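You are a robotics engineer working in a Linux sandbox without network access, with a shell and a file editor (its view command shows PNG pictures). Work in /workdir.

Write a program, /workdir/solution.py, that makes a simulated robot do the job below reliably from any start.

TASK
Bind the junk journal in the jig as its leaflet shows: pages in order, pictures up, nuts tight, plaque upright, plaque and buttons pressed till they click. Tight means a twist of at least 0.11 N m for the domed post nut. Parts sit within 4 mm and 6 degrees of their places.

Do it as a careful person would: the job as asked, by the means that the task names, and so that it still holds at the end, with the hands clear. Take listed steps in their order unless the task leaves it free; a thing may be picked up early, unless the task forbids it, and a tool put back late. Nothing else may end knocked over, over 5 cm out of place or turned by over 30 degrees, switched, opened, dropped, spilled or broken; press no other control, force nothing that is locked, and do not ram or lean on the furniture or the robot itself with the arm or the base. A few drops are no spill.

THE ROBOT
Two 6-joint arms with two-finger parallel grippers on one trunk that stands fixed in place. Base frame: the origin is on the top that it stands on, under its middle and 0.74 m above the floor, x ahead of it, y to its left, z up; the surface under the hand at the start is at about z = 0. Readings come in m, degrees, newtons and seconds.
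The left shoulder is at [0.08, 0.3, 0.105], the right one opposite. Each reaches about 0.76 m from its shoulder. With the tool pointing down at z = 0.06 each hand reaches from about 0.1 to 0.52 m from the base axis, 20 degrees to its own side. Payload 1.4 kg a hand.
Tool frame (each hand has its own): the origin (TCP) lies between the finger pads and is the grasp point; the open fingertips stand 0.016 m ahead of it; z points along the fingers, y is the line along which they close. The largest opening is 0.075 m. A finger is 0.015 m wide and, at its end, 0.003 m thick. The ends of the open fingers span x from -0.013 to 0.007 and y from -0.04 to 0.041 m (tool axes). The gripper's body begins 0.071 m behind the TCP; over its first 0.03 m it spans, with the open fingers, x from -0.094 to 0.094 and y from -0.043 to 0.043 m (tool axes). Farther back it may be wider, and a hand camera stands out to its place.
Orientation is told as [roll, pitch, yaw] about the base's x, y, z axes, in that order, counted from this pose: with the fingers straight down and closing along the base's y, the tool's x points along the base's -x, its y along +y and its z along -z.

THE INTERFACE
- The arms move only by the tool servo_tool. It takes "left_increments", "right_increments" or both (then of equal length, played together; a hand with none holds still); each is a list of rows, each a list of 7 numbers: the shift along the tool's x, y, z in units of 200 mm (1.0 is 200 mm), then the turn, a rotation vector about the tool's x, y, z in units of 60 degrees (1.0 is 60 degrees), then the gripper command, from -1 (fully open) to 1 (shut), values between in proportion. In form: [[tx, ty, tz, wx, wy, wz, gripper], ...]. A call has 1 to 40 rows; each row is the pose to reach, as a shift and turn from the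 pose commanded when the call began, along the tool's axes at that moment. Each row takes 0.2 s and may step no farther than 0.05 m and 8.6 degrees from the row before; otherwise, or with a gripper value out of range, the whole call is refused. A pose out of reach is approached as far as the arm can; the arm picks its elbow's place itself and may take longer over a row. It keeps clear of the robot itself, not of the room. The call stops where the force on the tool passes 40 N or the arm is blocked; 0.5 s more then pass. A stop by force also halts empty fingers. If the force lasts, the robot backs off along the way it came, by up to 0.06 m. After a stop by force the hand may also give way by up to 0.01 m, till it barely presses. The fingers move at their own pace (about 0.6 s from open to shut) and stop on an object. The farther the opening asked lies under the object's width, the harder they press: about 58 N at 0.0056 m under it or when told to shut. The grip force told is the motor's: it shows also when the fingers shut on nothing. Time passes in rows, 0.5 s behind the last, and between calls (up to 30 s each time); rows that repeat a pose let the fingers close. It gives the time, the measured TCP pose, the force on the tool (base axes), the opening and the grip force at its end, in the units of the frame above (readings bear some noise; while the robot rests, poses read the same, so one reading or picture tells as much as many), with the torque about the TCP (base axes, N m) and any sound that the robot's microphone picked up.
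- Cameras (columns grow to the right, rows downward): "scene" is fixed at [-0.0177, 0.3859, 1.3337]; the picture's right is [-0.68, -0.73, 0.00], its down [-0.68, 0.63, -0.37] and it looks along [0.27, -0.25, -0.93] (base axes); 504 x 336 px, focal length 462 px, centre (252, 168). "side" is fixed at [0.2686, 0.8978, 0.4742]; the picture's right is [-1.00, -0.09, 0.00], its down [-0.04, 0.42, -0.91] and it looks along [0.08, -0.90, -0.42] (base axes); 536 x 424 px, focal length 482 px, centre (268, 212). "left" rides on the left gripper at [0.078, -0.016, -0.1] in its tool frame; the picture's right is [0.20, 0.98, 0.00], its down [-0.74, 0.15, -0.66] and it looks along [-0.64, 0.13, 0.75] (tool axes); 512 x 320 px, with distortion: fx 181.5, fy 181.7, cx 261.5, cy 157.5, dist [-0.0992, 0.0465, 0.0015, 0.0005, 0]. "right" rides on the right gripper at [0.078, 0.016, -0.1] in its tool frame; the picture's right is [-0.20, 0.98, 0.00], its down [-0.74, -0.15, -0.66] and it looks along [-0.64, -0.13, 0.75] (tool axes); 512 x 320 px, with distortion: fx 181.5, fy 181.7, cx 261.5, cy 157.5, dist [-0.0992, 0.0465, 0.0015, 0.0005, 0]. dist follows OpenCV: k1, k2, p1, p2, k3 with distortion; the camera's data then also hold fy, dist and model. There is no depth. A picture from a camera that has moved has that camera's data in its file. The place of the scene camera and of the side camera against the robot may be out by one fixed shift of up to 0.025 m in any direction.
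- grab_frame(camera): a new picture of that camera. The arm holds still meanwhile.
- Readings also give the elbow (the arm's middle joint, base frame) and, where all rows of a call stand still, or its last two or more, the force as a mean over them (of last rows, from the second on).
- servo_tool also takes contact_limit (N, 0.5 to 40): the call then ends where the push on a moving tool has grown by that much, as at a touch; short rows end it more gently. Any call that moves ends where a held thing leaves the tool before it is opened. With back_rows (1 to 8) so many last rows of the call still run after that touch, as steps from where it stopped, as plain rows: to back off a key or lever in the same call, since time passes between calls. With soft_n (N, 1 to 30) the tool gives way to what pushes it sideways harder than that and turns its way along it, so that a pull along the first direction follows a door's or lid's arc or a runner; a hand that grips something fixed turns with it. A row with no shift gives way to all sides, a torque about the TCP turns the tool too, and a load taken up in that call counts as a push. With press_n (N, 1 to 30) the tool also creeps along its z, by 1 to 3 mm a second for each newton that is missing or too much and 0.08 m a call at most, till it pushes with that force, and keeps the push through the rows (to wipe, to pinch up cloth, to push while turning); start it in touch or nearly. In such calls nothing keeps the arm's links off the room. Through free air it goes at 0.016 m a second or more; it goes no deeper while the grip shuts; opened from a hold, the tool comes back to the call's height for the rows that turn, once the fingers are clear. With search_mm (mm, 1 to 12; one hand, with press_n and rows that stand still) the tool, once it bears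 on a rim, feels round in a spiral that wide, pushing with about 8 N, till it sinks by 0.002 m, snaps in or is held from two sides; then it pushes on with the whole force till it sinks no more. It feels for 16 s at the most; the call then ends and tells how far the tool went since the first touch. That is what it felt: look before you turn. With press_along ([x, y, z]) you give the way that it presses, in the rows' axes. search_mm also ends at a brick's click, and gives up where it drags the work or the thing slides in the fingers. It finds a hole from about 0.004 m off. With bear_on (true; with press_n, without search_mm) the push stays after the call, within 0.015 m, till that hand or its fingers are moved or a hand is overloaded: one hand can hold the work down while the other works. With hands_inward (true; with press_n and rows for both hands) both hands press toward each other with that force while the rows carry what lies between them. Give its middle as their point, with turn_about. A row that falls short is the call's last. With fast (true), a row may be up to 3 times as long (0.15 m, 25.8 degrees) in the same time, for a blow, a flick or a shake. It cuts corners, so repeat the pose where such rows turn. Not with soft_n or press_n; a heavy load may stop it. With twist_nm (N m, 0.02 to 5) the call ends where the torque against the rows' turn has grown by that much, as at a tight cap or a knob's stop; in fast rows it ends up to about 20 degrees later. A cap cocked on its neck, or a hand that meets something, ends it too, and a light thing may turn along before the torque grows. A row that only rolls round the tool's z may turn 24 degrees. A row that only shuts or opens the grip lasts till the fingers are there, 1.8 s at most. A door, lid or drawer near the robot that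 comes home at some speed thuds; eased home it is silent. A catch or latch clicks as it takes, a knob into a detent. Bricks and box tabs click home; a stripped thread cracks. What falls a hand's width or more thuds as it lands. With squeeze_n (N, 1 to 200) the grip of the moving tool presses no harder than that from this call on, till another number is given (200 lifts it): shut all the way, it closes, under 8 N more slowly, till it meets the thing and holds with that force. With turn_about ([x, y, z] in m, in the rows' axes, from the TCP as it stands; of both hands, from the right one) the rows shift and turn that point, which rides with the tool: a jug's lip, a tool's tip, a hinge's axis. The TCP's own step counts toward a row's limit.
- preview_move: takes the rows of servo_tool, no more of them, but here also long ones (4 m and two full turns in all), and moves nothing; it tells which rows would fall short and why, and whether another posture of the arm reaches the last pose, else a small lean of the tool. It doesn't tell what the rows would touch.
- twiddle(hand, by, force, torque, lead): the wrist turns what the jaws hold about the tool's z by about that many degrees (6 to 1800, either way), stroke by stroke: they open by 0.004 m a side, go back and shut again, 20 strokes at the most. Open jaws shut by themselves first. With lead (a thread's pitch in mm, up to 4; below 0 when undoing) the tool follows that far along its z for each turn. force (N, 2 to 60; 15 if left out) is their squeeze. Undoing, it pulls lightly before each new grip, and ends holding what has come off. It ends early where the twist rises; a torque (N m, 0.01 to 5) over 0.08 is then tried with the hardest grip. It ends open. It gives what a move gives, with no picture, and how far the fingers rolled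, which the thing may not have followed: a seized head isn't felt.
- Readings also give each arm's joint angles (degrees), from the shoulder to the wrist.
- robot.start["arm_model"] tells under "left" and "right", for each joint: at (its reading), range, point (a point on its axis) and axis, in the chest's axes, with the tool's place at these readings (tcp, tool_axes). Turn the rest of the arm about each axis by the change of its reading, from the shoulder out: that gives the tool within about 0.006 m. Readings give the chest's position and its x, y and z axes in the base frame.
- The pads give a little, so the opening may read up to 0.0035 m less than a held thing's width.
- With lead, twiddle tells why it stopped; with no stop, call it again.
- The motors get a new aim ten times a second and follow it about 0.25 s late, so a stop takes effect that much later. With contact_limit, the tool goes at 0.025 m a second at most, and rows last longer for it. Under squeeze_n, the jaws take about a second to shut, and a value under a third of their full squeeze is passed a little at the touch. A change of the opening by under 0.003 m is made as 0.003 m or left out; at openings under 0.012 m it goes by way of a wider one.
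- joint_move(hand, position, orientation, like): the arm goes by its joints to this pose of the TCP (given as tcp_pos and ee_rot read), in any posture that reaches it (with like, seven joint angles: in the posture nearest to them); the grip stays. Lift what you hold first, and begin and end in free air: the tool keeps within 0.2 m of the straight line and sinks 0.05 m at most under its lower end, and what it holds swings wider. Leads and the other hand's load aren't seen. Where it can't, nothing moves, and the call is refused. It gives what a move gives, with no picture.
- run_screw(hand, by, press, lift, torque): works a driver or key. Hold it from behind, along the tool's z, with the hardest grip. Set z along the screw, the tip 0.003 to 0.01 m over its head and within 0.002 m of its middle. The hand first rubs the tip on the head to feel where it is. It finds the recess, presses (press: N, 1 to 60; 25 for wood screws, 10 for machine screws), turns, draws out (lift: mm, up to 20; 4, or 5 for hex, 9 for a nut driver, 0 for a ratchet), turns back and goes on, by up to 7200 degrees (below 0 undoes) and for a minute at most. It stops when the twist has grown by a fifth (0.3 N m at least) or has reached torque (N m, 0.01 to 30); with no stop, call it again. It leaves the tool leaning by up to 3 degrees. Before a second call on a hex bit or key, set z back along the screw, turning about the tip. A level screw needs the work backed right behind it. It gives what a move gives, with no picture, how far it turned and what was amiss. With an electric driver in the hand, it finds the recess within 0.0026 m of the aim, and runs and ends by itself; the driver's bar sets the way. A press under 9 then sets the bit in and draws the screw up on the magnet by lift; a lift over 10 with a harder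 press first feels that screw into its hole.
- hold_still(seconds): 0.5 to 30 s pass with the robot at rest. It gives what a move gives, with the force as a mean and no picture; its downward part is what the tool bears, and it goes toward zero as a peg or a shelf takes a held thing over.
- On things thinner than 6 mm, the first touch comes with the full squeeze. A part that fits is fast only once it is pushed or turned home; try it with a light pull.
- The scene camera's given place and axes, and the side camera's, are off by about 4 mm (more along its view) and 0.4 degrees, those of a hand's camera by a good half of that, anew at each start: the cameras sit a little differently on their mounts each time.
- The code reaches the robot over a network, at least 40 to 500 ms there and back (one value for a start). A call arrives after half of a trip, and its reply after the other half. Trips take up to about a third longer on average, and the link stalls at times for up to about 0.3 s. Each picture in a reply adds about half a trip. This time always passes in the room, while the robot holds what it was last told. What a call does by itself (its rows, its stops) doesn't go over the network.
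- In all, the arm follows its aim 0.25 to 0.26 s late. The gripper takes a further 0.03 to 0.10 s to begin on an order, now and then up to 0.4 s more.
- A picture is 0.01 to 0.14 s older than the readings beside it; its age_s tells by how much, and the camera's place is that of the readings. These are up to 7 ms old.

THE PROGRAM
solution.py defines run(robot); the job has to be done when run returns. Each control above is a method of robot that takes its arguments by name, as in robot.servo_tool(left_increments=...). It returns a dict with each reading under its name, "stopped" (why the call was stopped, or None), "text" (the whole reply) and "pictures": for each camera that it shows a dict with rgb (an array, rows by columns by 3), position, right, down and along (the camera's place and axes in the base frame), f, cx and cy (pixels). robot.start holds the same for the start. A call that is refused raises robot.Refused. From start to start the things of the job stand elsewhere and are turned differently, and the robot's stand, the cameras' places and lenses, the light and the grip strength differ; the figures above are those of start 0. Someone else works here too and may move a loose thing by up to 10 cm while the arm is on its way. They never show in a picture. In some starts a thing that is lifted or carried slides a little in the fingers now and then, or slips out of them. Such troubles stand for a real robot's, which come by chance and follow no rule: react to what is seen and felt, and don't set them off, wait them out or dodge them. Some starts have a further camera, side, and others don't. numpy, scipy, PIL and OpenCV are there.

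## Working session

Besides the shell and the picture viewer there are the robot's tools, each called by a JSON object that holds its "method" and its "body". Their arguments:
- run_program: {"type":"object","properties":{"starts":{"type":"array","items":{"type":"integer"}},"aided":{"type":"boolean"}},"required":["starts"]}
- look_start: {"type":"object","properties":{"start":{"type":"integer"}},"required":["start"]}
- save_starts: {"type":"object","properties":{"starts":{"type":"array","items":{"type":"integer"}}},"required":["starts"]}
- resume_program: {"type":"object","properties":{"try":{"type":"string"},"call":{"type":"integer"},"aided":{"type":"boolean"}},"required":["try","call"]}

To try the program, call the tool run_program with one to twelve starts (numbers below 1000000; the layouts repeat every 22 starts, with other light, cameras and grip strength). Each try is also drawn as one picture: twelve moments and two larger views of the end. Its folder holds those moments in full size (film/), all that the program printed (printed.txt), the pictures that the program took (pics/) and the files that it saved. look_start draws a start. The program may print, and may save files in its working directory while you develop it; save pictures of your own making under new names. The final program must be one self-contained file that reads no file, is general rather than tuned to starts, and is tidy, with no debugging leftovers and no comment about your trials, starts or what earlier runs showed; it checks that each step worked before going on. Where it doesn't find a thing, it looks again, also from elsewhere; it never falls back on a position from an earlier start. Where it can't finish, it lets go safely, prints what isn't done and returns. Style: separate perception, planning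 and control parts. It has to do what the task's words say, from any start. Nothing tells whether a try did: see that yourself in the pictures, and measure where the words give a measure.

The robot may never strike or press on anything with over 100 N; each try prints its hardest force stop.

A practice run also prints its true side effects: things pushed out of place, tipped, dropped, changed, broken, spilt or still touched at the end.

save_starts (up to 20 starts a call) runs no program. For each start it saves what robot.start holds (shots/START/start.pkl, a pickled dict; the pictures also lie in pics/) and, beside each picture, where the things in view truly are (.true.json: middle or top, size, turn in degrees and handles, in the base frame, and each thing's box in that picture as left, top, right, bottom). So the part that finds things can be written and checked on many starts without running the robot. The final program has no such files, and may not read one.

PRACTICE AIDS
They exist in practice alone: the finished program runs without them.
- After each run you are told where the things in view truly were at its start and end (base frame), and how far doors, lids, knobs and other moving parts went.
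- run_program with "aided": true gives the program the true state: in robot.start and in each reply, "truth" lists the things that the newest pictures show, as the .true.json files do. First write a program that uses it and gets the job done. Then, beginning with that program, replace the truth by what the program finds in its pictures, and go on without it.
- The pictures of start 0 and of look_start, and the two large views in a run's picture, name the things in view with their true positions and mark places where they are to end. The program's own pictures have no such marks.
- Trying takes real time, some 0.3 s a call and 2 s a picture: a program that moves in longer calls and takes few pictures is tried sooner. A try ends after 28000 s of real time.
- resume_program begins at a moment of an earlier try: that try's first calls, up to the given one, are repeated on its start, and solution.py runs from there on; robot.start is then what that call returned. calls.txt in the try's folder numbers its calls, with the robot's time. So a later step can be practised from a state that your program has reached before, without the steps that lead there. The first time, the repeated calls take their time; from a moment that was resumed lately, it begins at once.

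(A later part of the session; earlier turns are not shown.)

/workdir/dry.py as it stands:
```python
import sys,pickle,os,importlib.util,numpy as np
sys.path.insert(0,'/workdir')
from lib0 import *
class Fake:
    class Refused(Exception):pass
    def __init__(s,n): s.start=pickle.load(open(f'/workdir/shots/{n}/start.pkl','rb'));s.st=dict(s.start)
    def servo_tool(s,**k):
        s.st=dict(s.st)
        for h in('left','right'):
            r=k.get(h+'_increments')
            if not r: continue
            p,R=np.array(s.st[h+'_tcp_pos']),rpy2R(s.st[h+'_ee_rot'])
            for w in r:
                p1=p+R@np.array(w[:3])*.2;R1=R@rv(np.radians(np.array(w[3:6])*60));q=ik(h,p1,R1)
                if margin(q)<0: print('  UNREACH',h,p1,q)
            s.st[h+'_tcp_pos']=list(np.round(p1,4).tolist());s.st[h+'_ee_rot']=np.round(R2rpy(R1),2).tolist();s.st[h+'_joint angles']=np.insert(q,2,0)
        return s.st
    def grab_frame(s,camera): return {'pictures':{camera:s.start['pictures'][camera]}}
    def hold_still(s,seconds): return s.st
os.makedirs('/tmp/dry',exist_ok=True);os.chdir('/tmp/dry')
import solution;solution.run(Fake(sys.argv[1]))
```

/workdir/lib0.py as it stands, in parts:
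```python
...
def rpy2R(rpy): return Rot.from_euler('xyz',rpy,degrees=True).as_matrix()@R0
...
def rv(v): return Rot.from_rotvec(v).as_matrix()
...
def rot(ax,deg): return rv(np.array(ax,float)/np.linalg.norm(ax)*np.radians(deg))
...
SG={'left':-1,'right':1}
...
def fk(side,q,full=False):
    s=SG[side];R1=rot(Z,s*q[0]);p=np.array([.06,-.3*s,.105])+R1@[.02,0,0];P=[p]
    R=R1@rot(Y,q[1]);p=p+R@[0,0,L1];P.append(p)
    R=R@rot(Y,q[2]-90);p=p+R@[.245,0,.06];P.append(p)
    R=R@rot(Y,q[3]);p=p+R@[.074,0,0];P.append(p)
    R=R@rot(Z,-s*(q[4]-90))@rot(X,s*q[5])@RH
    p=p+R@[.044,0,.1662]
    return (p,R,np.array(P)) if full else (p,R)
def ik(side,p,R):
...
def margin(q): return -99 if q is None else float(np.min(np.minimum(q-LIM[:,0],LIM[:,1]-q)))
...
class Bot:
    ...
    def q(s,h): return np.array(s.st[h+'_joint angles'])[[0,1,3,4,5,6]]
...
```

View /workdir/v/a.png

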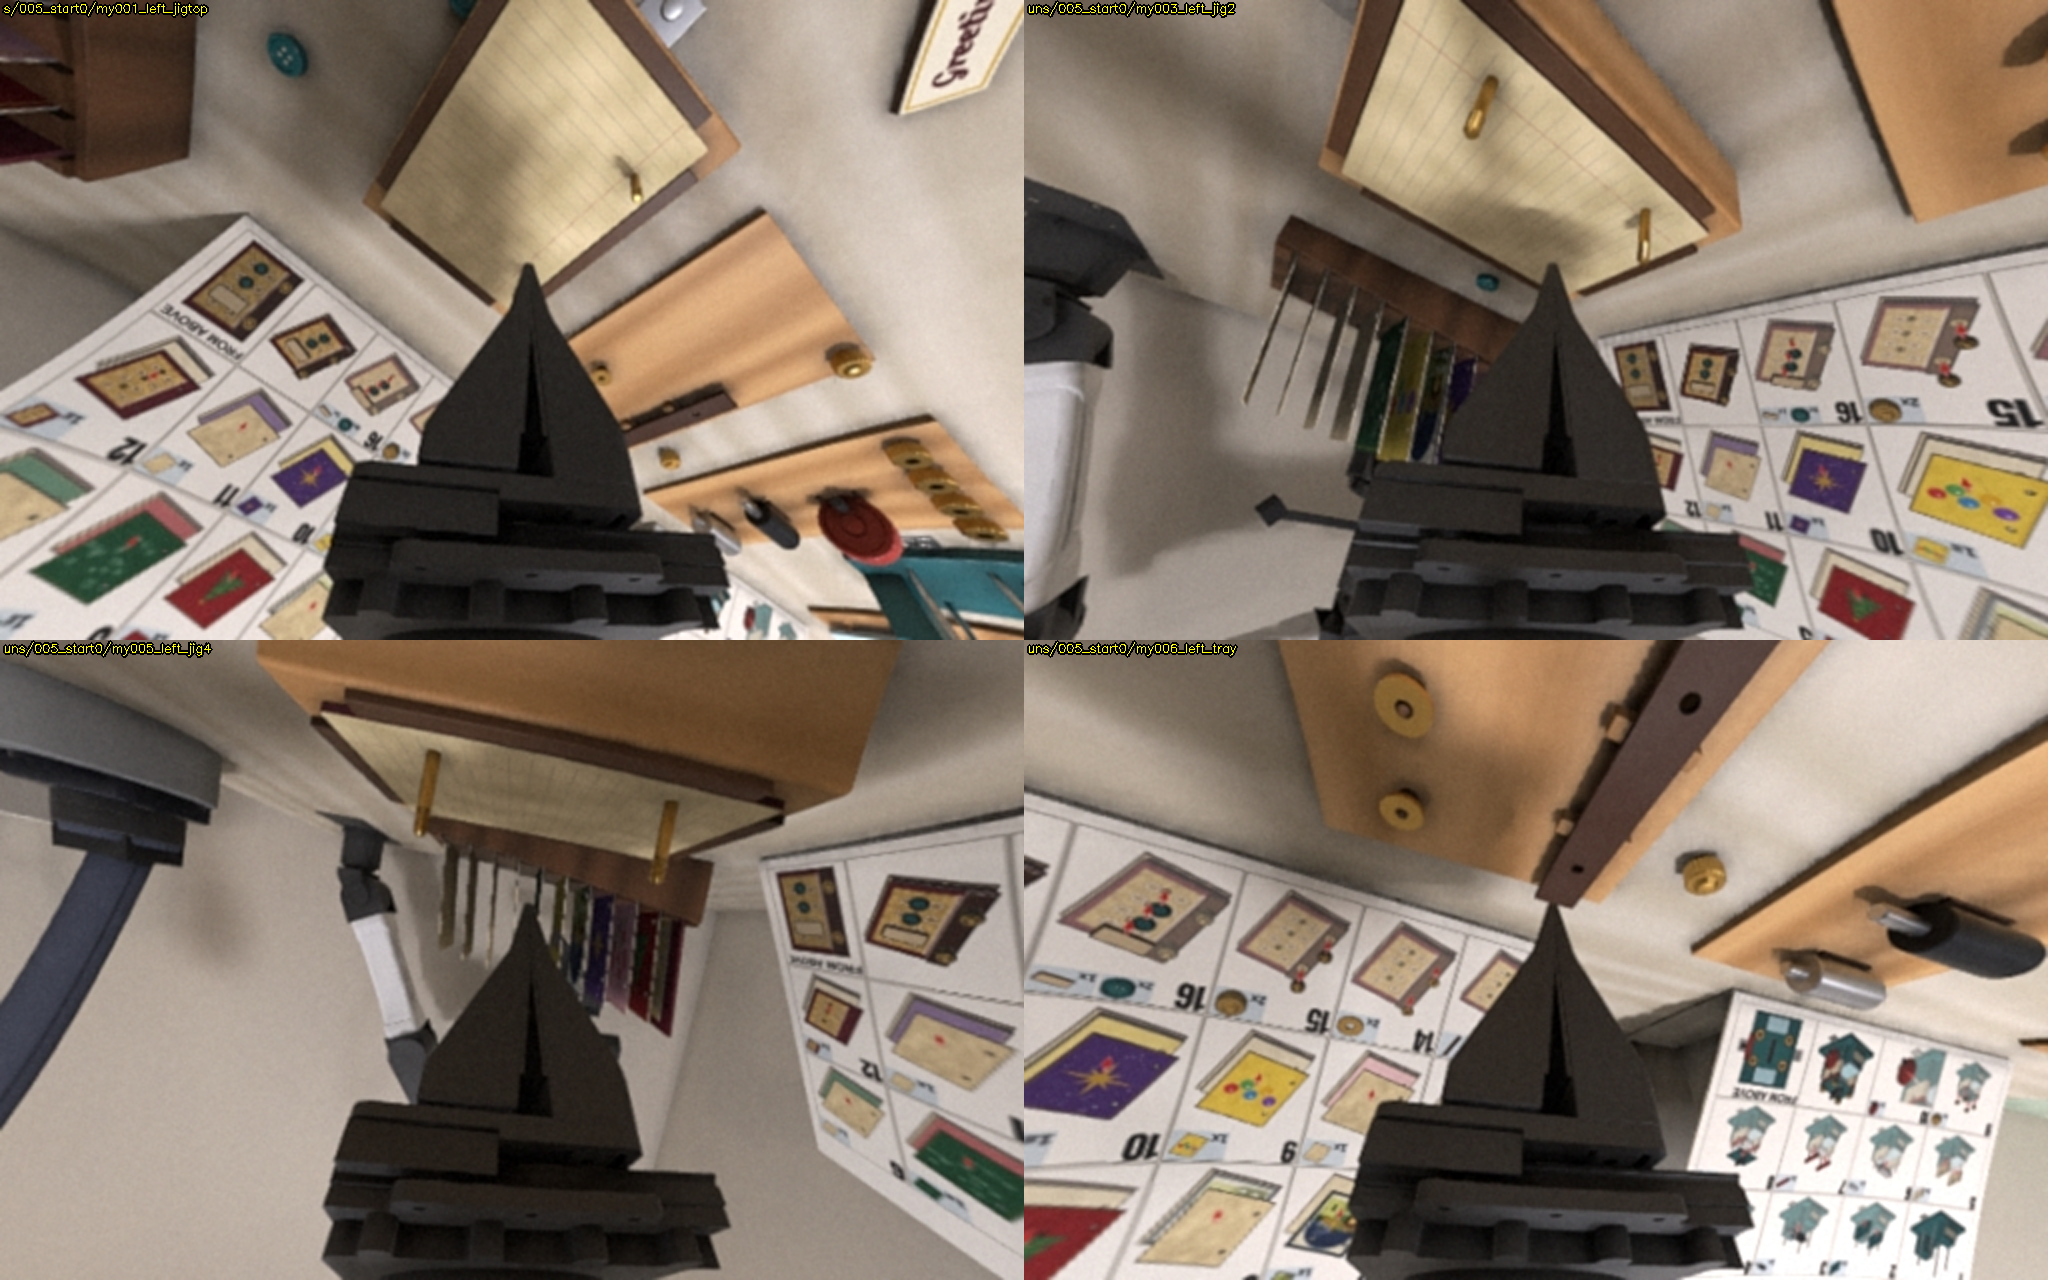

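View /workdir/v/b.png

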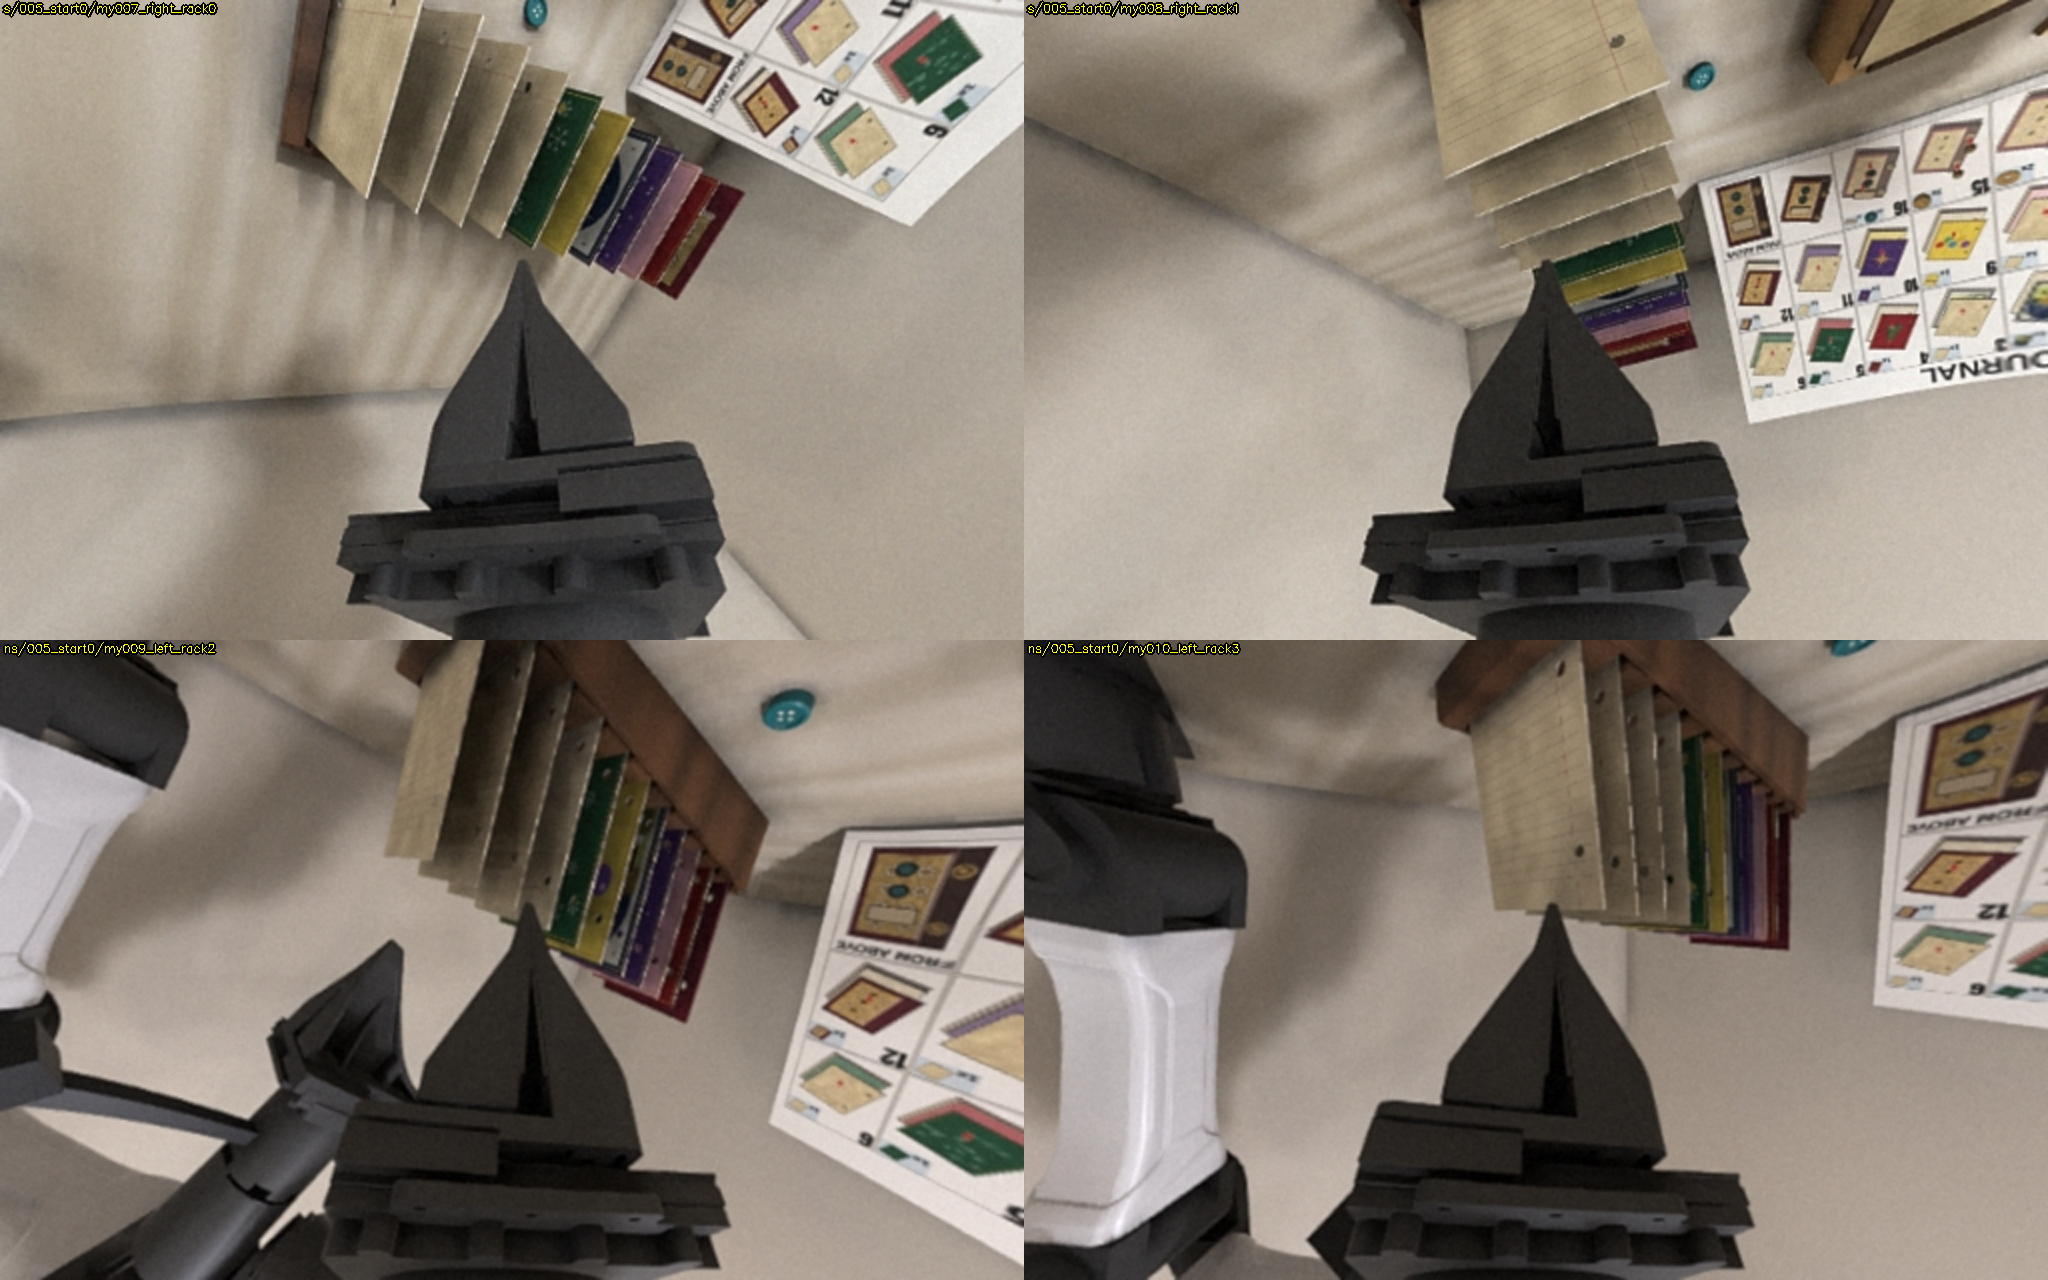

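```bash
cd /workdir; cat > zoom.py <<'E'
import sys,cv2,numpy as np
# zoom.py out cols scale file@x0,y0,x1,y1 ... (ticks give source pixel coordinates)
def zoom(f,s):
    f,c=f.split('@');x0,y0,x1,y1=[int(x) for x in c.split(',')]
    im=cv2.resize(cv2.imread(f)[y0:y1,x0:x1],None,fx=s,fy=s,interpolation=cv2.INTER_CUBIC)
    st=10 if s>=4 else 20
    for x in range(-(-x0//st)*st,x1,st):
        u=int((x-x0+.5)*s)
        if x%(2*st)==0: cv2.putText(im,str(x),(u-12,11),0,.4,(255,255,0),1)
        for y in range(-(-y0//st)*st,y1,st): cv2.circle(im,(u,int((y-y0+.5)*s)),1,(255,255,0),-1)
    for y in range(-(-y0//(2*st))*2*st,y1,2*st): cv2.putText(im,str(y),(0,int((y-y0+.5)*s)+4),0,.4,(255,255,0),1)
    return im
ims=[zoom(f,float(sys.argv[3])) for f in sys.argv[4:]];cols=int(sys.argv[2])
h=max(i.shape[0] for i in ims);w=max(i.shape[1] for i in ims);rows=-(-len(ims)//cols)
M=np.zeros((rows*h,cols*w,3),np.uint8)
for k,i in enumerate(ims): M[k//cols*h:k//cols*h+i.shape[0],k%cols*w:k%cols*w+i.shape[1]]=i
cv2.imwrite(sys.argv[1],M)
E
R=runs/005_start0; python3 zoom.py v/a.png 1 5 $R/my005_left_jig4.png@120,0,440,135 $R/my004_left_jig3.png@120,0,440,150
```

```text
(no output)
```

View /workdir/v/a.png

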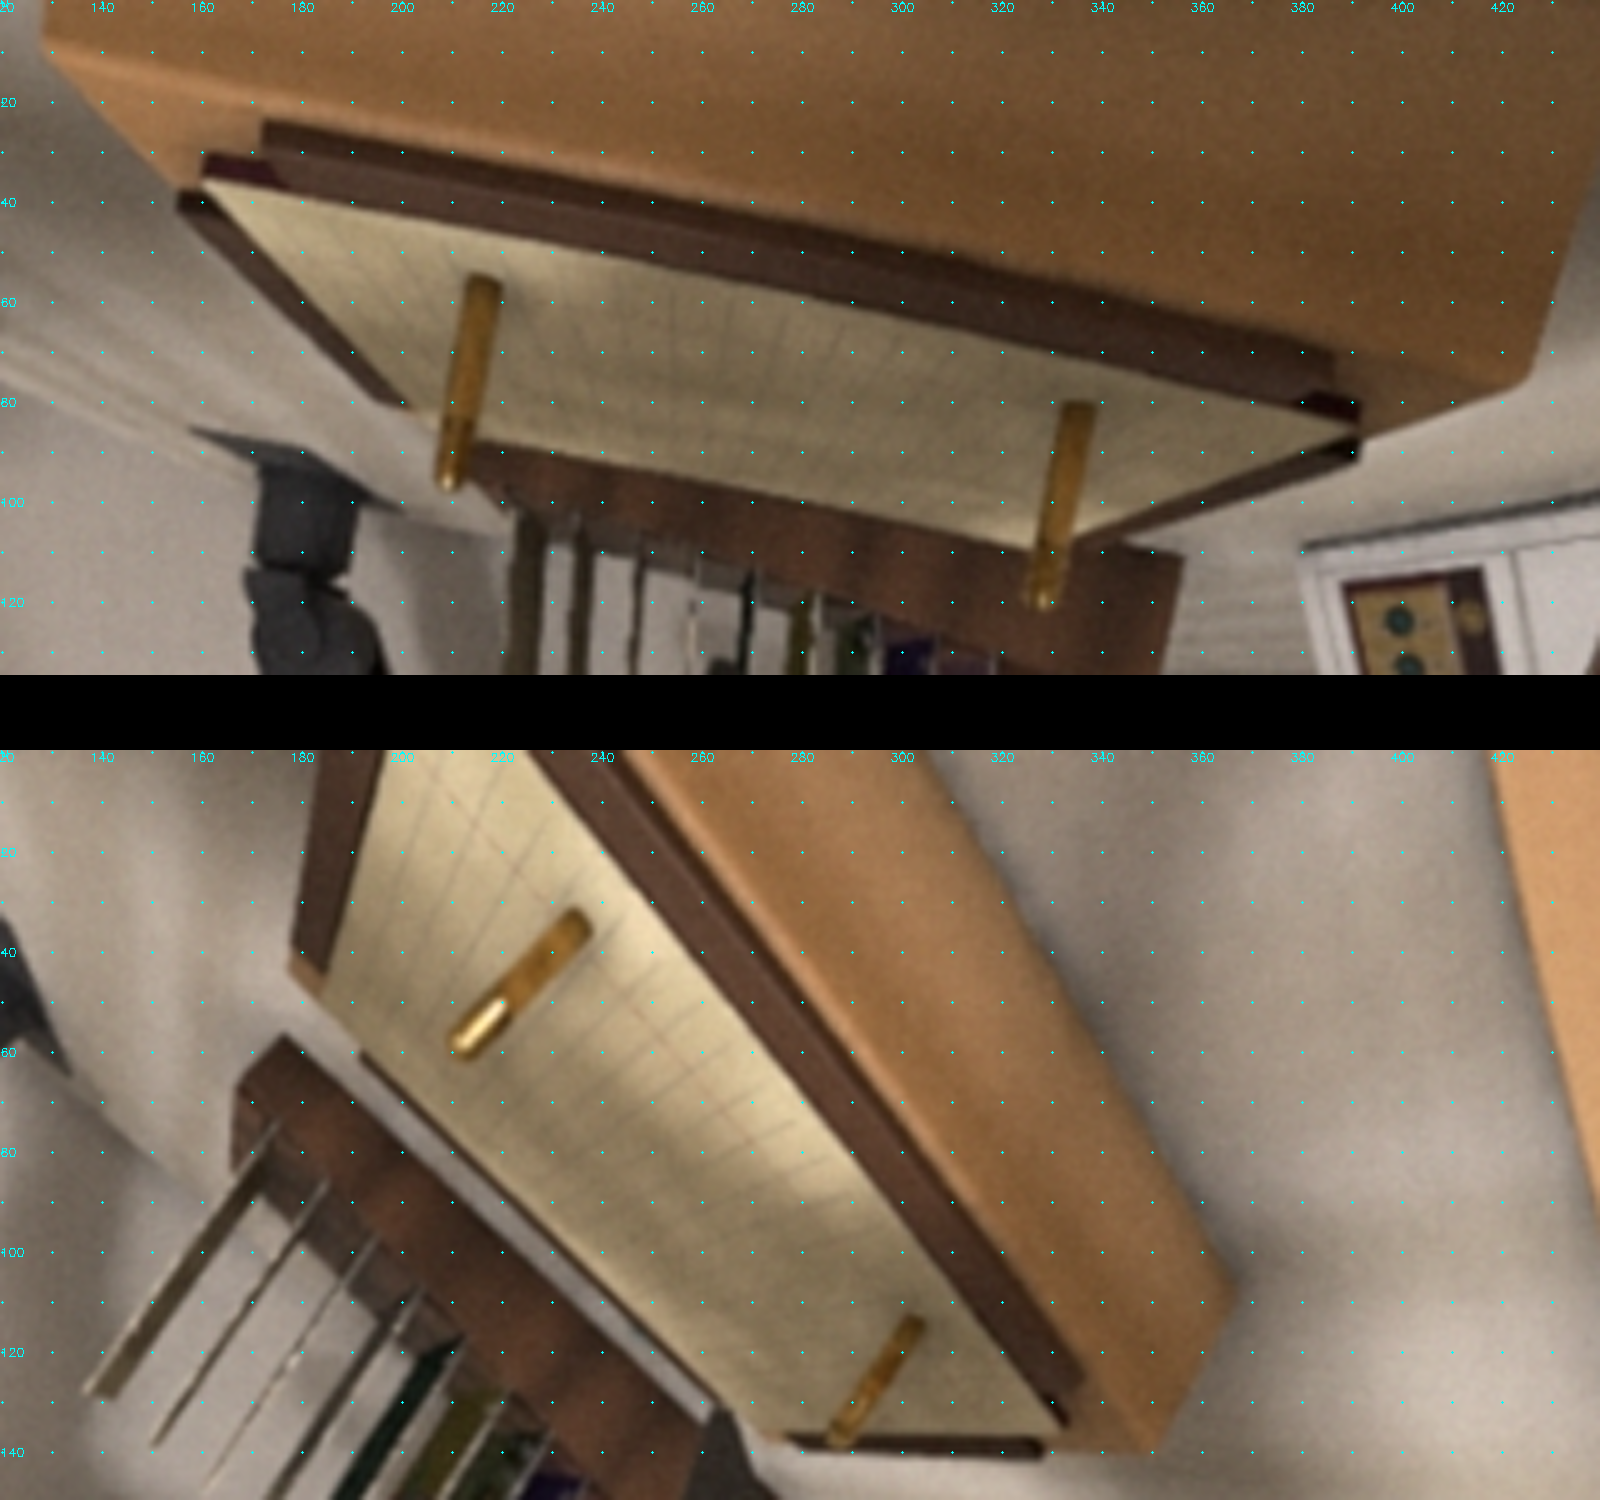

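```bash
cd /workdir; cat >> lib0.py <<'E'
def cam_of(p): return np.array(p['position'],float),Rot.from_matrix(np.stack([p['right'],p['down'],p['along']],1)).as_matrix()
def project(p,P,pose=None):
    c,R=pose or cam_of(p);d=(np.asarray(P,float)-c)@R;x=d[...,0]/d[...,2];y=d[...,1]/d[...,2]
    if 'dist' in p:
        k1,k2,p1,p2,k3=p['dist'];r2=x*x+y*y;g=1+k1*r2+k2*r2*r2
        x,y=x*g+2*p1*x*y+p2*(r2+2*x*x),y*g+p1*(r2+2*y*y)+2*p2*x*y
    return np.stack([p['cx']+p['f']*x,p['cy']+p.get('fy',p['f'])*y],-1)
E
cat > ba1.py <<'E'
from lib0 import *
from scipy.optimize import least_squares
L=pickle.load(open('runs/005_start0/log.pkl','rb'))
obs={5:dict(A=(160,36),B=(391.5,84.5),C=(329,110.5),D=(208,85),nb=(216,56.5),nt=(209.5,97.5),fb=(335,81.5),ft=(327.5,122),KA=(128.5,10),KB=(425,76)),
4:dict(D=(184.5,49),B=(332,135),C=(276,136.5),nb=(234.5,34.5),nt=(211.5,61),fb=(302.5,114.5),ft=(286.5,138),KB=(350,140),KD=(177,43),GB=(367,108)),
3:dict(D=(158.5,88),B=(341.5,117.5),C=(274,146),nb=(233,40),nt=(222.5,68),fb=(310.5,105.5),ft=(309,130.5),KB=(358,115),KD=(147,81),GB=(356,84)),
1:dict(A=(353.5,75),C=(191,103.5),nb=(316,89.5),nt=(318.5,100.5),KA=(370,73),KC=(182,102))}
def pts(v):
    a,b,h,kx,ky,kz,H=v
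    d=dict(A=[-.071,.051,0],B=[.071,.051,0],C=[.071,-.051,0],D=[-.071,-.051,0],nb=[-a,b,0],nt=[-a,b,h],fb=[a,b,0],ft=[a,b,h],KA=[-kx,ky,kz],KB=[kx,ky,kz],KC=[kx,-ky,kz],KD=[-kx,-ky,kz],GB=[kx,ky,-H])
    return d
def res(x):
    d=pts(x[:7]);r=[]
    for i,k in enumerate(obs):
        p=L[k]['pic'];c,R=cam_of(p);e=x[7+6*i:13+6*i]
        for n,uv in obs[k].items(): r+=list(project(p,np.array(d[n])+[.315,.135,x[6]],(c+e[:3],rv(e[3:])@R))-uv)
    return np.array(r)
s=least_squares(res,np.r_[.04,.035,.025,.08,.06,-.003,.04,np.zeros(24)],loss='soft_l1')
print(s.x[:7]*1000,np.std(s.fun));e=s.x[7:].reshape(-1,6);print(e[:,:3]*1000,np.degrees(e[:,3:]));print(s.fun.round(1))
E
python3 ba1.py
```

```text
[40.4161 37.7758 27.3643 82.2271 60.9655 -4.963  44.1664] 0.9547817753338855
[[ -7.714   -5.2888   0.8105]
 [-10.5433  -6.7481  -0.7285]
 [-12.339   -8.8636  -2.3071]
 [-13.0222 -19.4488  -6.5652]] [[ 1.3936  0.3549 -0.2592]
 [ 0.9007 -0.9413  1.1114]
 [-0.1622 -2.0013  1.6211]
 [ 3.7871 -3.5124  1.3211]]
[ 0.   0.3 -0.1  1.4 -0.8 -0.3 -0.5  0.5  0.3 -0.6 -0.8 -0.3  0.4 -0.4 -0.5 -0.9  0.3  0.3  0.8  0.1 -0.3  1.6  0.1  1.1 -4.6 -1.5  0.9  0.  -0.7 -0.1  0.3
 -0.8  0.1 -0.1 -0.2  0.1  0.5 -0.1  0.4 -0.1  0.2 -2.2  1.1 -0.8 -4.3  0.8  0.2  0.7 -0.4  0.3 -0.1 -0.5  0.1  0.3  0.6 -0.5  0.1  0.1 -0.6  0.5 -0.1  0.7
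 -0.3 -0.2  0.8 -1.  -0.4  0.  -0.  -0.   0.2  0.4]
```

```bash
cd /workdir
cat > g1.py <<'E'
from lib0 import *
d=pickle.load(open('shots/0/start.pkl','rb'));p=d['pictures']['side']
t,R=np.array(d['left_tcp_pos']),rpy2R(d['left_ee_rot'])
out=[]
for y in (0.0,0.04):
    xs=np.arange(-.18,.32,.0007);zs=np.arange(-.31,.04,.0007);Xg,Zg=np.meshgrid(xs,zs)
    P=np.stack([Xg,Xg*0+y,Zg],-1)@R.T+t;uv=project(p,P).astype(np.float32)
    im=cv2.remap(p['rgb'][...,::-1].copy(),uv[...,0],uv[...,1],cv2.INTER_CUBIC)
    im=(255*(im/255.)**.6).astype(np.uint8)
    for x in np.arange(-.16,.32,.02):
        for z in np.arange(-.3,.04,.02):
            cv2.circle(im,(int((x+.18)/.0007),int((z+.31)/.0007)),1,(0,0,255) if abs(x)<1e-6 or abs(z)<1e-6 else (255,255,0),-1)
    out.append(im)
cv2.imwrite('v/a.png',np.hstack(out))
E
python3 g1.py
```

```text
(no output)
```

View /workdir/v/a.png

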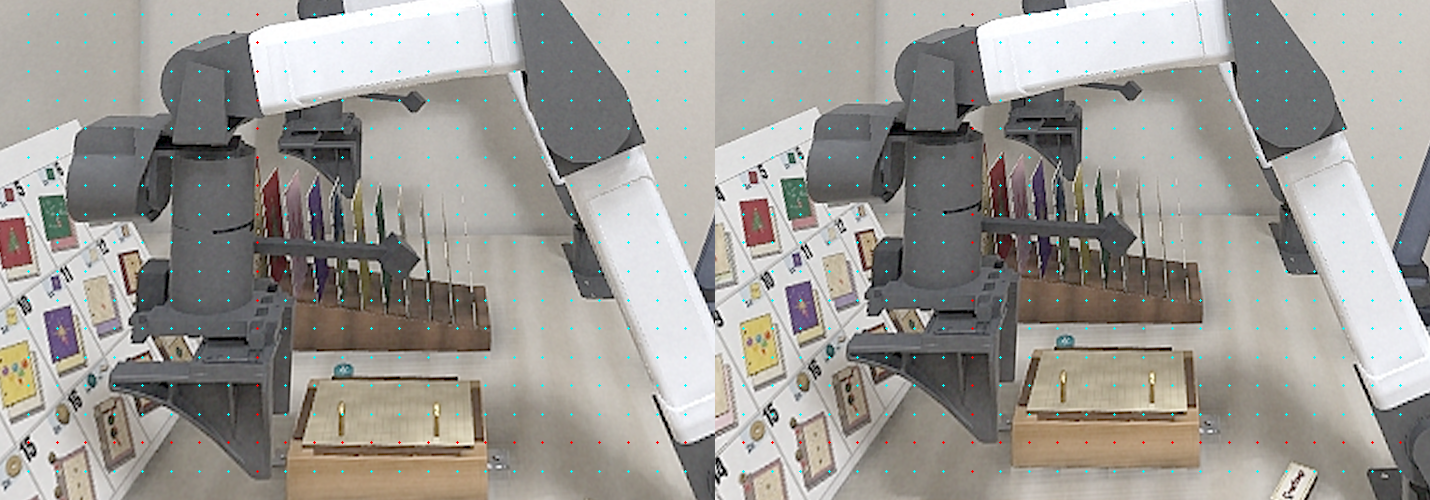

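```bash
cd /workdir; cat > geo.py <<'E'
from lib0 import *
import json
JIG={0:(.315,.135),1:(.245,.05),2:(.355,.15),3:(.335,.15),4:(.285,.095),5:(.33,.165),28:(.335,-.275),7:(.30,-.275),8:(.31,.16),9:(.345,.145),10:(.275,.10),11:(.29,.17),12:(.27,.085),13:(.325,.03),14:(.325,-.17),15:(.28,-.255),16:(.34,.05),17:(.315,.145),18:(.29,.135),19:(.33,.04),20:(.275,.085),21:(.29,.15)}
def truth(s): return json.load(open(f'/workdir/shots/{s}/pics/000_scene.true.json'))['things']
def pages(s):
    T=[t for t in truth(s) if 'page' in t['name'] or 'cover' in t['name']];T.sort(key=lambda t:t['centre'][2])
    out=[]
    for t in T:
        R=rot(Z,t['yaw']+90)@rot(Y,-84);out.append((np.array(t['centre']),R))
    return out
def spheres(h,q,w=0.0):
    p,R,P=fk(h,q,True);S=[]
    for sg in(-1,1):
        for x,t,z,r in[(-.002,.0,.011,.005),(-.012,.0,-.005,.006),(0,0,-.01,.006),(-.03,.003,-.025,.008),(-.003,.004,-.03,.009),(-.055,.006,-.043,.01),(-.005,.01,-.05,.014),(-.03,.01,-.05,.014),(-.083,.008,-.05,.012)]:
            S.append((*(p+R@[x,sg*(w/2+t),z]),r))
        for x in(-.075,-.04,-.005): S.append((*(p+R@[x,sg*.024,-.083]),.019))
    for x,y,z,r in[(-.044,0,-.11,.032),(-.044,0,-.14,.031),(-.044,0,-.17,.033),(-.083,0,-.105,.018),(0,0,-.122,.009),(.03,0,-.12,.009),(.055,0,-.117,.009),(.086,SG[h]*.016,-.11,.019)]: S.append((*(p+R@[x,y,z]),r))
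    s=SG[h];Rp=rot(Z,s*q[0])@rot(Y,q[1]+q[2]-90+q[3])
    S.append((*(P[3]+Rp@[0,0,.07]),.04));S.append((*P[2],.04));S.append((*((P[2]+P[3])/2+Rp@[0,0,.02]),.035))
    Rf=rot(Z,s*q[0])@rot(Y,q[1]+q[2]-90)
    for t in np.linspace(.0,.21,7):S.append((*(P[1]+Rf@[t,0,.06]),.033))
    for t in np.linspace(.0,1,8):S.append((*(P[0]+t*(P[1]-P[0])),.04))
    return np.array(S)
def sdf(box,S):
    c,R,h=box;d=np.abs((S[:,:3]-c)@R)-h
    return np.linalg.norm(np.maximum(d,0),axis=1)+np.minimum(d.max(1),0)-S[:,3]
def world(s):
    J=np.array(JIG[s]);P=pages(s);I=np.eye(3)
    Ry=rot(Z,[t for t in truth(s) if 'cover' in t['name']][0]['yaw']+90)
    c=(P[0][0]+P[-1][0])/2
    W=dict(table=(np.array([0,0,-.5]),I,np.array([5,5,.5])),wall=(np.array([0,J[1]-.58-.5,0]),I,np.array([5,.5,5])),
      jig=(np.array([*J,.022]),I,np.array([.082,.061,.022])),
      rack=(np.array([c[0],c[1],-.005]),Ry@rot(Y,-8.9),np.array([.155,.06,.052])),
      leaf=(np.array([J[0]+.21,J[1]+.06,0])+rot(Y,-55)@[.17,0,-.05],rot(Y,-55),np.array([.17,.22,.05])),
      pole=(np.array([0,0,.4]),I,np.array([.05,.05,.4])))
    for i,(c,R) in enumerate(P): W[i]=(c,R,np.array([.068,.048,.001]))
    return W
def clear(h,q,W,skip=(),w=0):
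    if margin(q)<2: return -1
    S=spheres(h,q,w);return min(sdf(b,S).min() for k,b in W.items() if k not in skip)
def grasp(al,sx,pt):
    a=np.radians(al);z=np.array([-np.sin(a),np.cos(a),0]);x=sx*np.array([np.cos(a),np.sin(a),0])
    return np.array([*pt,0]),np.stack([x,np.cross(z,x),z],1)
E
cat > f1.py <<'E'
from geo import *
for s in JIG:
    W=world(s);P=pages(s);J=np.array(JIG[s]);out=[]
    for i in(0,3,6,9,10):
        best=None
        for al in range(0,95,10):
            for sx in(1,-1):
                pt=(.05,-.044) if al<35 else (.058,-.038) if al<65 else (.064,-.03)
                gp,gR=grasp(al,sx,pt);c,R=P[i]
                ok=all(clear('right',ik('right',c+R@(gp+[l,0,0])-R@gR[:,2]*bk,R@gR),W,skip=range(11))>.008 for l,bk in((0,0),(0,.03),(.04,0)))
                if not ok: continue
                for tau in range(4,60,3):
                    Rp=rot(X,-tau);c2=np.array([J[0],J[1]+.038,.064])-Rp@[0,.038,0]
                    if clear('right',ik('right',c2+Rp@gp,Rp@gR),W,skip=('jig',i) if i<10 else ('jig',*range(11)),w=.015)>.008:
                        if best is None or tau<best[0]: best=(tau,al,sx)
                        break
        out.append(best)
    print(s,out)
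E
time python3 f1.py
```

```text
0 [(19, 30, -1), (19, 30, -1), (19, 30, -1), None, None]
1 [None, None, None, None, None]
2 [None, None, None, None, None]
3 [None, None, None, None, None]
4 [(19, 30, -1), (16, 30, -1), (19, 30, -1), (19, 30, -1), (16, 30, -1)]
5 [None, None, None, None, None]
28 [None, None, None, None, None]
7 [None, None, None, None, None]
8 [None, None, None, None, None]
9 [None, (22, 20, -1), (22, 20, -1), (22, 20, -1), (7, 20, -1)]
10 [None, None, None, None, None]
11 [None, None, None, None, None]
12 [None, None, None, None, None]
13 [None, None, None, None, None]
14 [None, None, None, None, None]
15 [None, None, None, None, None]
16 [(28, 20, -1), (28, 20, -1), (28, 20, -1), (28, 20, -1), (10, 20, -1)]
17 [None, None, None, None, None]
18 [(25, 30, -1), (25, 30, -1), (25, 30, -1), None, None]
19 [None, None, None, None, None]
20 [None, None, None, None, None]
21 [None, None, None, None, None]
real	0m1.808s
user	0m1.906s
sys	0m0.049s
```

```bash
cd /workdir; cat > f2.py <<'E'
from geo import *
def why(h,q,W,skip,w=0):
    if q is None: return 'far'
    if margin(q)<2: return 'j%d'%(1+np.argmin(np.minimum(q-LIM[:,0],LIM[:,1]-q)))
    S=spheres(h,q,w);d={k:sdf(b,S).min() for k,b in W.items() if k not in skip};k=min(d,key=d.get)
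    return 'ok' if d[k]>.008 else str(k)[:4]
if __name__=='__main__':
  for s in (0,1,3,10,7,14,15):
    W=world(s);P=pages(s);J=np.array(JIG[s]);print('==',s)
    for sx in(1,-1):
      for i in(0,9):
        o=[]
        for al in range(0,151,15):
            pt=(.05,-.044) if al<35 else (.058,-.038) if al<65 else (.064,-.03)
            gp,gR=grasp(al,sx,pt);c,R=P[i]
            o.append(why('right',ik('right',c+R@gp,R@gR),W,range(11)))
        print(' pick',sx,i,' '.join(f'{x:5s}' for x in o))
      for tau in (10,30):
        o=[]
        for al in range(0,151,15):
            pt=(.05,-.044) if al<35 else (.058,-.038) if al<65 else (.064,-.03)
            gp,gR=grasp(al,sx,pt)
            Rp=rot(X,-tau);c2=np.array([J[0],J[1]+.038,.064])-Rp@[0,.038,0]
            o.append(why('right',ik('right',c2+Rp@gp,Rp@gR),W,('jig',)))
        print(' put',sx,tau,' '.join(f'{x:5s}' for x in o))
E
python3 f2.py
```

```text
== 0
 pick 1 0 j4    ok    ok    ok    ok    ok    j6    j6    j6    j6    j6   
 pick 1 9 j4    ok    ok    ok    j4    j4    far   far   far   far   far  
 put 1 10 1     4     j6    far   far   far   far   far   far   far   far  
 put 1 30 j6    j6    j6    far   far   far   far   far   far   far   far  
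 pick -1 0 j6    ok    ok    ok    ok    ok    ok    j4    j4    j4    j4   
 pick -1 9 j4    j4    j4    j4    far   far   far   far   far   far   far  
 put -1 10 4     6     8     far   far   far   far   far   far   far   far  
 put -1 30 6     8     0     far   far   far   far   far   far   far   far  
== 1
 pick 1 0 j4    j4    j4    j4    j4    j4    ok    j4    j4    j4    j6   
 pick 1 9 j4    j4    j4    j4    j4    j4    j4    far   far   far   far  
 put 1 10 0     j6    j6    j4    j4    far   far   far   far   far   far  
 put 1 30 j6    j6    j6    j6    j4    far   far   far   far   far   far  
 pick -1 0 j6    j6    j6    j4    j4    j4    ok    j4    j4    j4    j4   
 pick -1 9 j4    j4    j4    j4    j4    j4    j4    j4    j4    j4    j4   
 put -1 10 2     4     leaf  j4    far   far   far   far   far   far   far  
 put -1 30 ok    ok    ok    j4    far   far   far   far   far   far   far  
== 3
 pick 1 0 j4    j4    j4    j4    ok    ok    j4    j4    j4    j4    j6   
 pick 1 9 j4    j4    j4    j4    j4    j4    j4    far   far   far   far  
 put 1 10 4     6     j6    far   far   far   far   far   far   far   far  
 put 1 30 j6    j6    j6    far   far   far   far   far   far   far   far  
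 pick -1 0 j6    j6    j6    j4    j4    ok    ok    j4    j4    j4    j4   
 pick -1 9 j4    j4    j4    j4    j4    j4    far   far   far   j4    j4   
 put -1 10 9     9     10    far   far   far   far   far   far   far   far  
 put -1 30 10    ok    far   far   far   far   far   far   far   far   far  
== 10
 pick 1 0 j4    j4    ok    ok    ok    ok    ok    j4    j4    j4    j6   
 pick 1 9 j4    j4    j4    j4    j4    far   far   far   far   far   far  
 put 1 10 1     6     j6    j4    far   far   far   far   far   far   far  
 put 1 30 j6    j6    j6    j6    far   far   far   far   far   far   far  
 pick -1 0 j6    j6    j4    ok    ok    ok    ok    j4    j4    j4    j4   
 pick -1 9 j4    j4    j4    far   far   far   far   far   far   far   far  
 put -1 10 4     10    10    far   far   far   far   far   far   far   far  
 put -1 30 8     9     10    far   far   far   far   far   far   far   far  
== 7
 pick 1 0 j4    j4    j4    j4    j4    j4    ok    ok    ok    ok    ok   
 pick 1 9 far   far   far   far   far   far   far   far   ok    ok    ok   
 put 1 10 j4    j4    j4    j4    j4    j4    far   far   far   j4    j4   
 put 1 30 j6    j4    j4    j4    j4    j4    far   far   far   j4    j4   
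 pick -1 0 j4    j4    j4    j6    j6    j6    j6    j6    j6    j6    j6   
 pick -1 9 far   far   far   far   far   far   j4    j6    j6    j6    j6   
 put -1 10 j4    j4    j4    j4    far   far   far   far   j4    j4    j4   
 put -1 30 j4    j4    j4    j4    far   far   far   far   j4    j4    j4   
== 14
 pick 1 0 j4    j4    j4    j4    j4    j4    ok    ok    ok    ok    ok   
 pick 1 9 far   far   far   far   far   far   far   j4    ok    ok    ok   
 put 1 10 j6    j4    j4    j4    j4    far   far   far   far   far   far  
 put 1 30 j6    j6    j4    j4    j4    far   far   far   far   far   far  
 pick -1 0 j4    j4    j6    j6    j6    j6    j6    j6    j6    j6    j6   
 pick -1 9 far   far   far   far   far   far   j4    j4    ok    ok    ok   
 put -1 10 j4    j4    j4    far   far   far   far   far   far   far   j4   
 put -1 30 10    j4    j4    far   far   far   far   far   far   far   j4   
== 15
 pick 1 0 j4    j4    j4    j4    j4    j4    ok    ok    ok    ok    ok   
 pick 1 9 far   far   far   far   far   far   far   far   far   ok    ok   
 put 1 10 j4    j4    j4    j4    j4    j4    j4    j4    j4    j4    j4   
 put 1 30 j6    j4    j4    j4    j4    j4    j4    j4    j4    j4    j4   
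 pick -1 0 far   j4    j4    j6    j6    j6    j6    j6    j6    j6    j6   
 pick -1 9 far   far   far   far   far   far   far   j4    ok    ok    ok   
 put -1 10 j4    j4    j4    j4    j4    j4    j4    j4    j4    j4    j4   
 put -1 30 j4    j4    j4    j4    j4    j4    j4    j4    j4    j4    j4   
```

```bash
cd /workdir; cat > f3.py <<'E'
from geo import *
from f2 import why
ch={'ok':'#','far':' ','j4':'4','j6':'6','j5':'5','j3':'3','j2':'2','j1':'1'}
def c1(x): return ch.get(x,'x')
def gpt(al):
    return (.05,-.044) if al<35 else (.058,-.038) if al<65 else (.064,-.03) if al<85 else (.064,0) if al<95 else (.064,.03) if al<115 else (.058,.038) if al<145 else (.05,.044)
print('pick alpha 0..180 step 10; best of sx. R slot0, R slot6, R slot10 | L slot 0,6,10')
for s in JIG:
    W=world(s);P=pages(s);o=''
    for h in('right','left'):
        for i in(0,6,10):
            for al in range(0,181,10):
                r=[]
                for sx in(1,-1):
                    gp,gR=grasp(al,sx,gpt(al));c,R=P[i]
                    r.append(why(h,ik(h,c+R@gp,R@gR),W,range(11))=='ok')
                o+='.+-#'[r[0]+2*r[1]]
            o+='|'
    print(f'{s:2d}',o)
print('place alpha -180..180 step 10 (0 from right, -90 from near side, 180 from left); R tilt5, L tilt5, L tilt15')
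for s in JIG:
    W=world(s);J=np.array(JIG[s]);o=''
    for h,tau in(('right',5),('left',5),('left',15)):
        for al in range(-270,90,10):
            r=[]
            for sx in(1,-1):
                a=np.radians(al);d=np.array([np.sin(a),-np.cos(a)]);pt=d/max(abs(d[0])/.063,abs(d[1])/.043)
                gp,gR=grasp(al,sx,pt);Rp=rot(np.cross(Z,gR[:,2]),tau)
                c2=np.array([J[0],J[1]+.038,.068])-Rp@[0,.038,0]
                r.append(why(h,ik(h,c2+Rp@gp,Rp@gR),W,('jig',),.015)=='ok')
            o+='.+-#'[r[0]+2*r[1]] if al%90 or any(r) else ':'
        o+='|'
    print(f'{s:2d}',o)
E
python3 f3.py
```

```text
pick alpha 0..180 step 10; best of sx. R slot0, R slot6, R slot10 | L slot 0,6,10
 0 .########-.........|.######+...........|..+................|...........++++++++|.............++++++|...............++++|
 1 ........#-.........|...................|...................|............+++++++|..............+++++|...............++++|
 2 .+######--.........|.+######+..........|..+++..............|...........++++++++|.............++++++|...............++++|
 3 ......+##-.........|...................|...................|...........++++++++|............+++++++|.............++++++|
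 4 .---------.........|--#####--..........|-######+...........|...........++++++..|..............-#+++|..................+|
 5 .....+###-.........|...................|...................|...........++++++++|...........++++++++|............+++++++|
28 .........++++++++..|..........+++++++++|...........++++++++|...................|...................|...................|
 7 .........++++++#++.|..........+#######.|............-#####.|...................|...................|...................|
 8 ...++#####.........|...................|...................|..........+++++++++|...........++++++++|............+++++++|
 9 ....------.........|---------..........|---####............|..........+++#+++..|.............-###++|................-++|
10 ...++#####.........|...................|...................|..........+++++++++|...........+++++++.|............+++++++|
11 ....#####-.........|...+###+...........|...................|...........++++++++|............+++++++|.............++++++|
12 ..+######-.........|..+#####...........|...................|...........++++++..|.............+++++.|...............++++|
13 ......----.........|...++###...........|...................|...........++++++++|............++++++.|..............+++++|
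14 .........+++#####+.|..........-#######.|............--####.|.................++|.................++|..................+|
15 .........+++######.|...........#######.|.............-####.|...................|...................|...................|
16 .####-----.........|.########..........|.######+...........|...........++++++++|..............++++.|.................++|
17 ..+#####--.........|.+######+..........|..+##+.............|...........++++++++|............+++++++|...............++++|
18 .+######--.........|.#######+..........|.+##++.............|..........+++++++++|............+++++++|..............+++++|
19 ..++#####-.........|..+#####+..........|...................|...........++++++++|.............+++++.|...............++++|
20 .......-#-.........|...................|...................|...........++++++++|............+++++++|.............++++++|
21 .....-----.........|..+#####+..........|...................|..........+++++++++|............+++++++|.............++++++|
place alpha -180..180 step 10 (0 from right, -90 from near side, 180 from left); R tilt5, L tilt5, L tilt15
 0 :........:........:.---....:........|:........:+++.....:-.......:........|:.......+++++....----......:........|
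 1 :........:........:........:..-.....|:.......++........:........:........|:.....+++++.......:........:........|
 2 :........:........:###++...:........|:........:+++.....---......:........|:........+++++...----......:........|
 3 :........:........:---#++..:........|:........:+++.....--.......:........|:........+++++...-----.....:........|
 4 :........:........:..-.....:........|:........+++......:........:........|:......+++++......:........:........|
 5 :........:........:---++...:........|:........:.++.....--.......:........|:........+++++....----.....:........|
28 :........:........:........:........|:.....#########++.:........:........|:......########++.:........:........|
 7 :........:........:........:........|:.....########++..:........:........|:.....+#######++..:........:........|
 8 :........:........:..--++..:........|:........:.++.....:........:........|:........+++++...----......:........|
 9 :........:........:-+......:........|:........:+++.....--.......:........|:........+++++...----......:........|
10 :........:........:........:........|:........+++......:........:........|:......+++++......:........:........|
11 :........:........:...-++..:........|:........:.++.....:........:........|:........+++++...-:........:........|
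12 :........:........:........:........|:........++.......:........:........|:......+++++......:........:........|
13 :........:........:........:........|:.......+#+.......:........:........|:......+++##+..----........:........|
14 :........:.......+:........:........|:.....+########++.:........:........|:.....++#######++.:........:........|
15 :........:........:........:........|:....+#######++...:........:........|:.....+######++...:........:........|
16 :........:........+........:........|:.......++++.....-#........:........|:......++++#++.--#-........:........|
17 :........:........:.--++...:........|:........:+++.....:-.......:........|:........++++....----......:........|
18 :........:........:..-.....:........|:........:++......:........:........|:.......+++++.....:........:........|
19 :........:........:-.......:........|:.......+#++....--+-.......:........|:......+++##+..--#--.......:........|
20 :........:........:........:........|:........++.......:........:........|:......+++++......:........:........|
21 :........:........:....+...:........|:........:.+......:........:........|:........++++.....:........:........|
```

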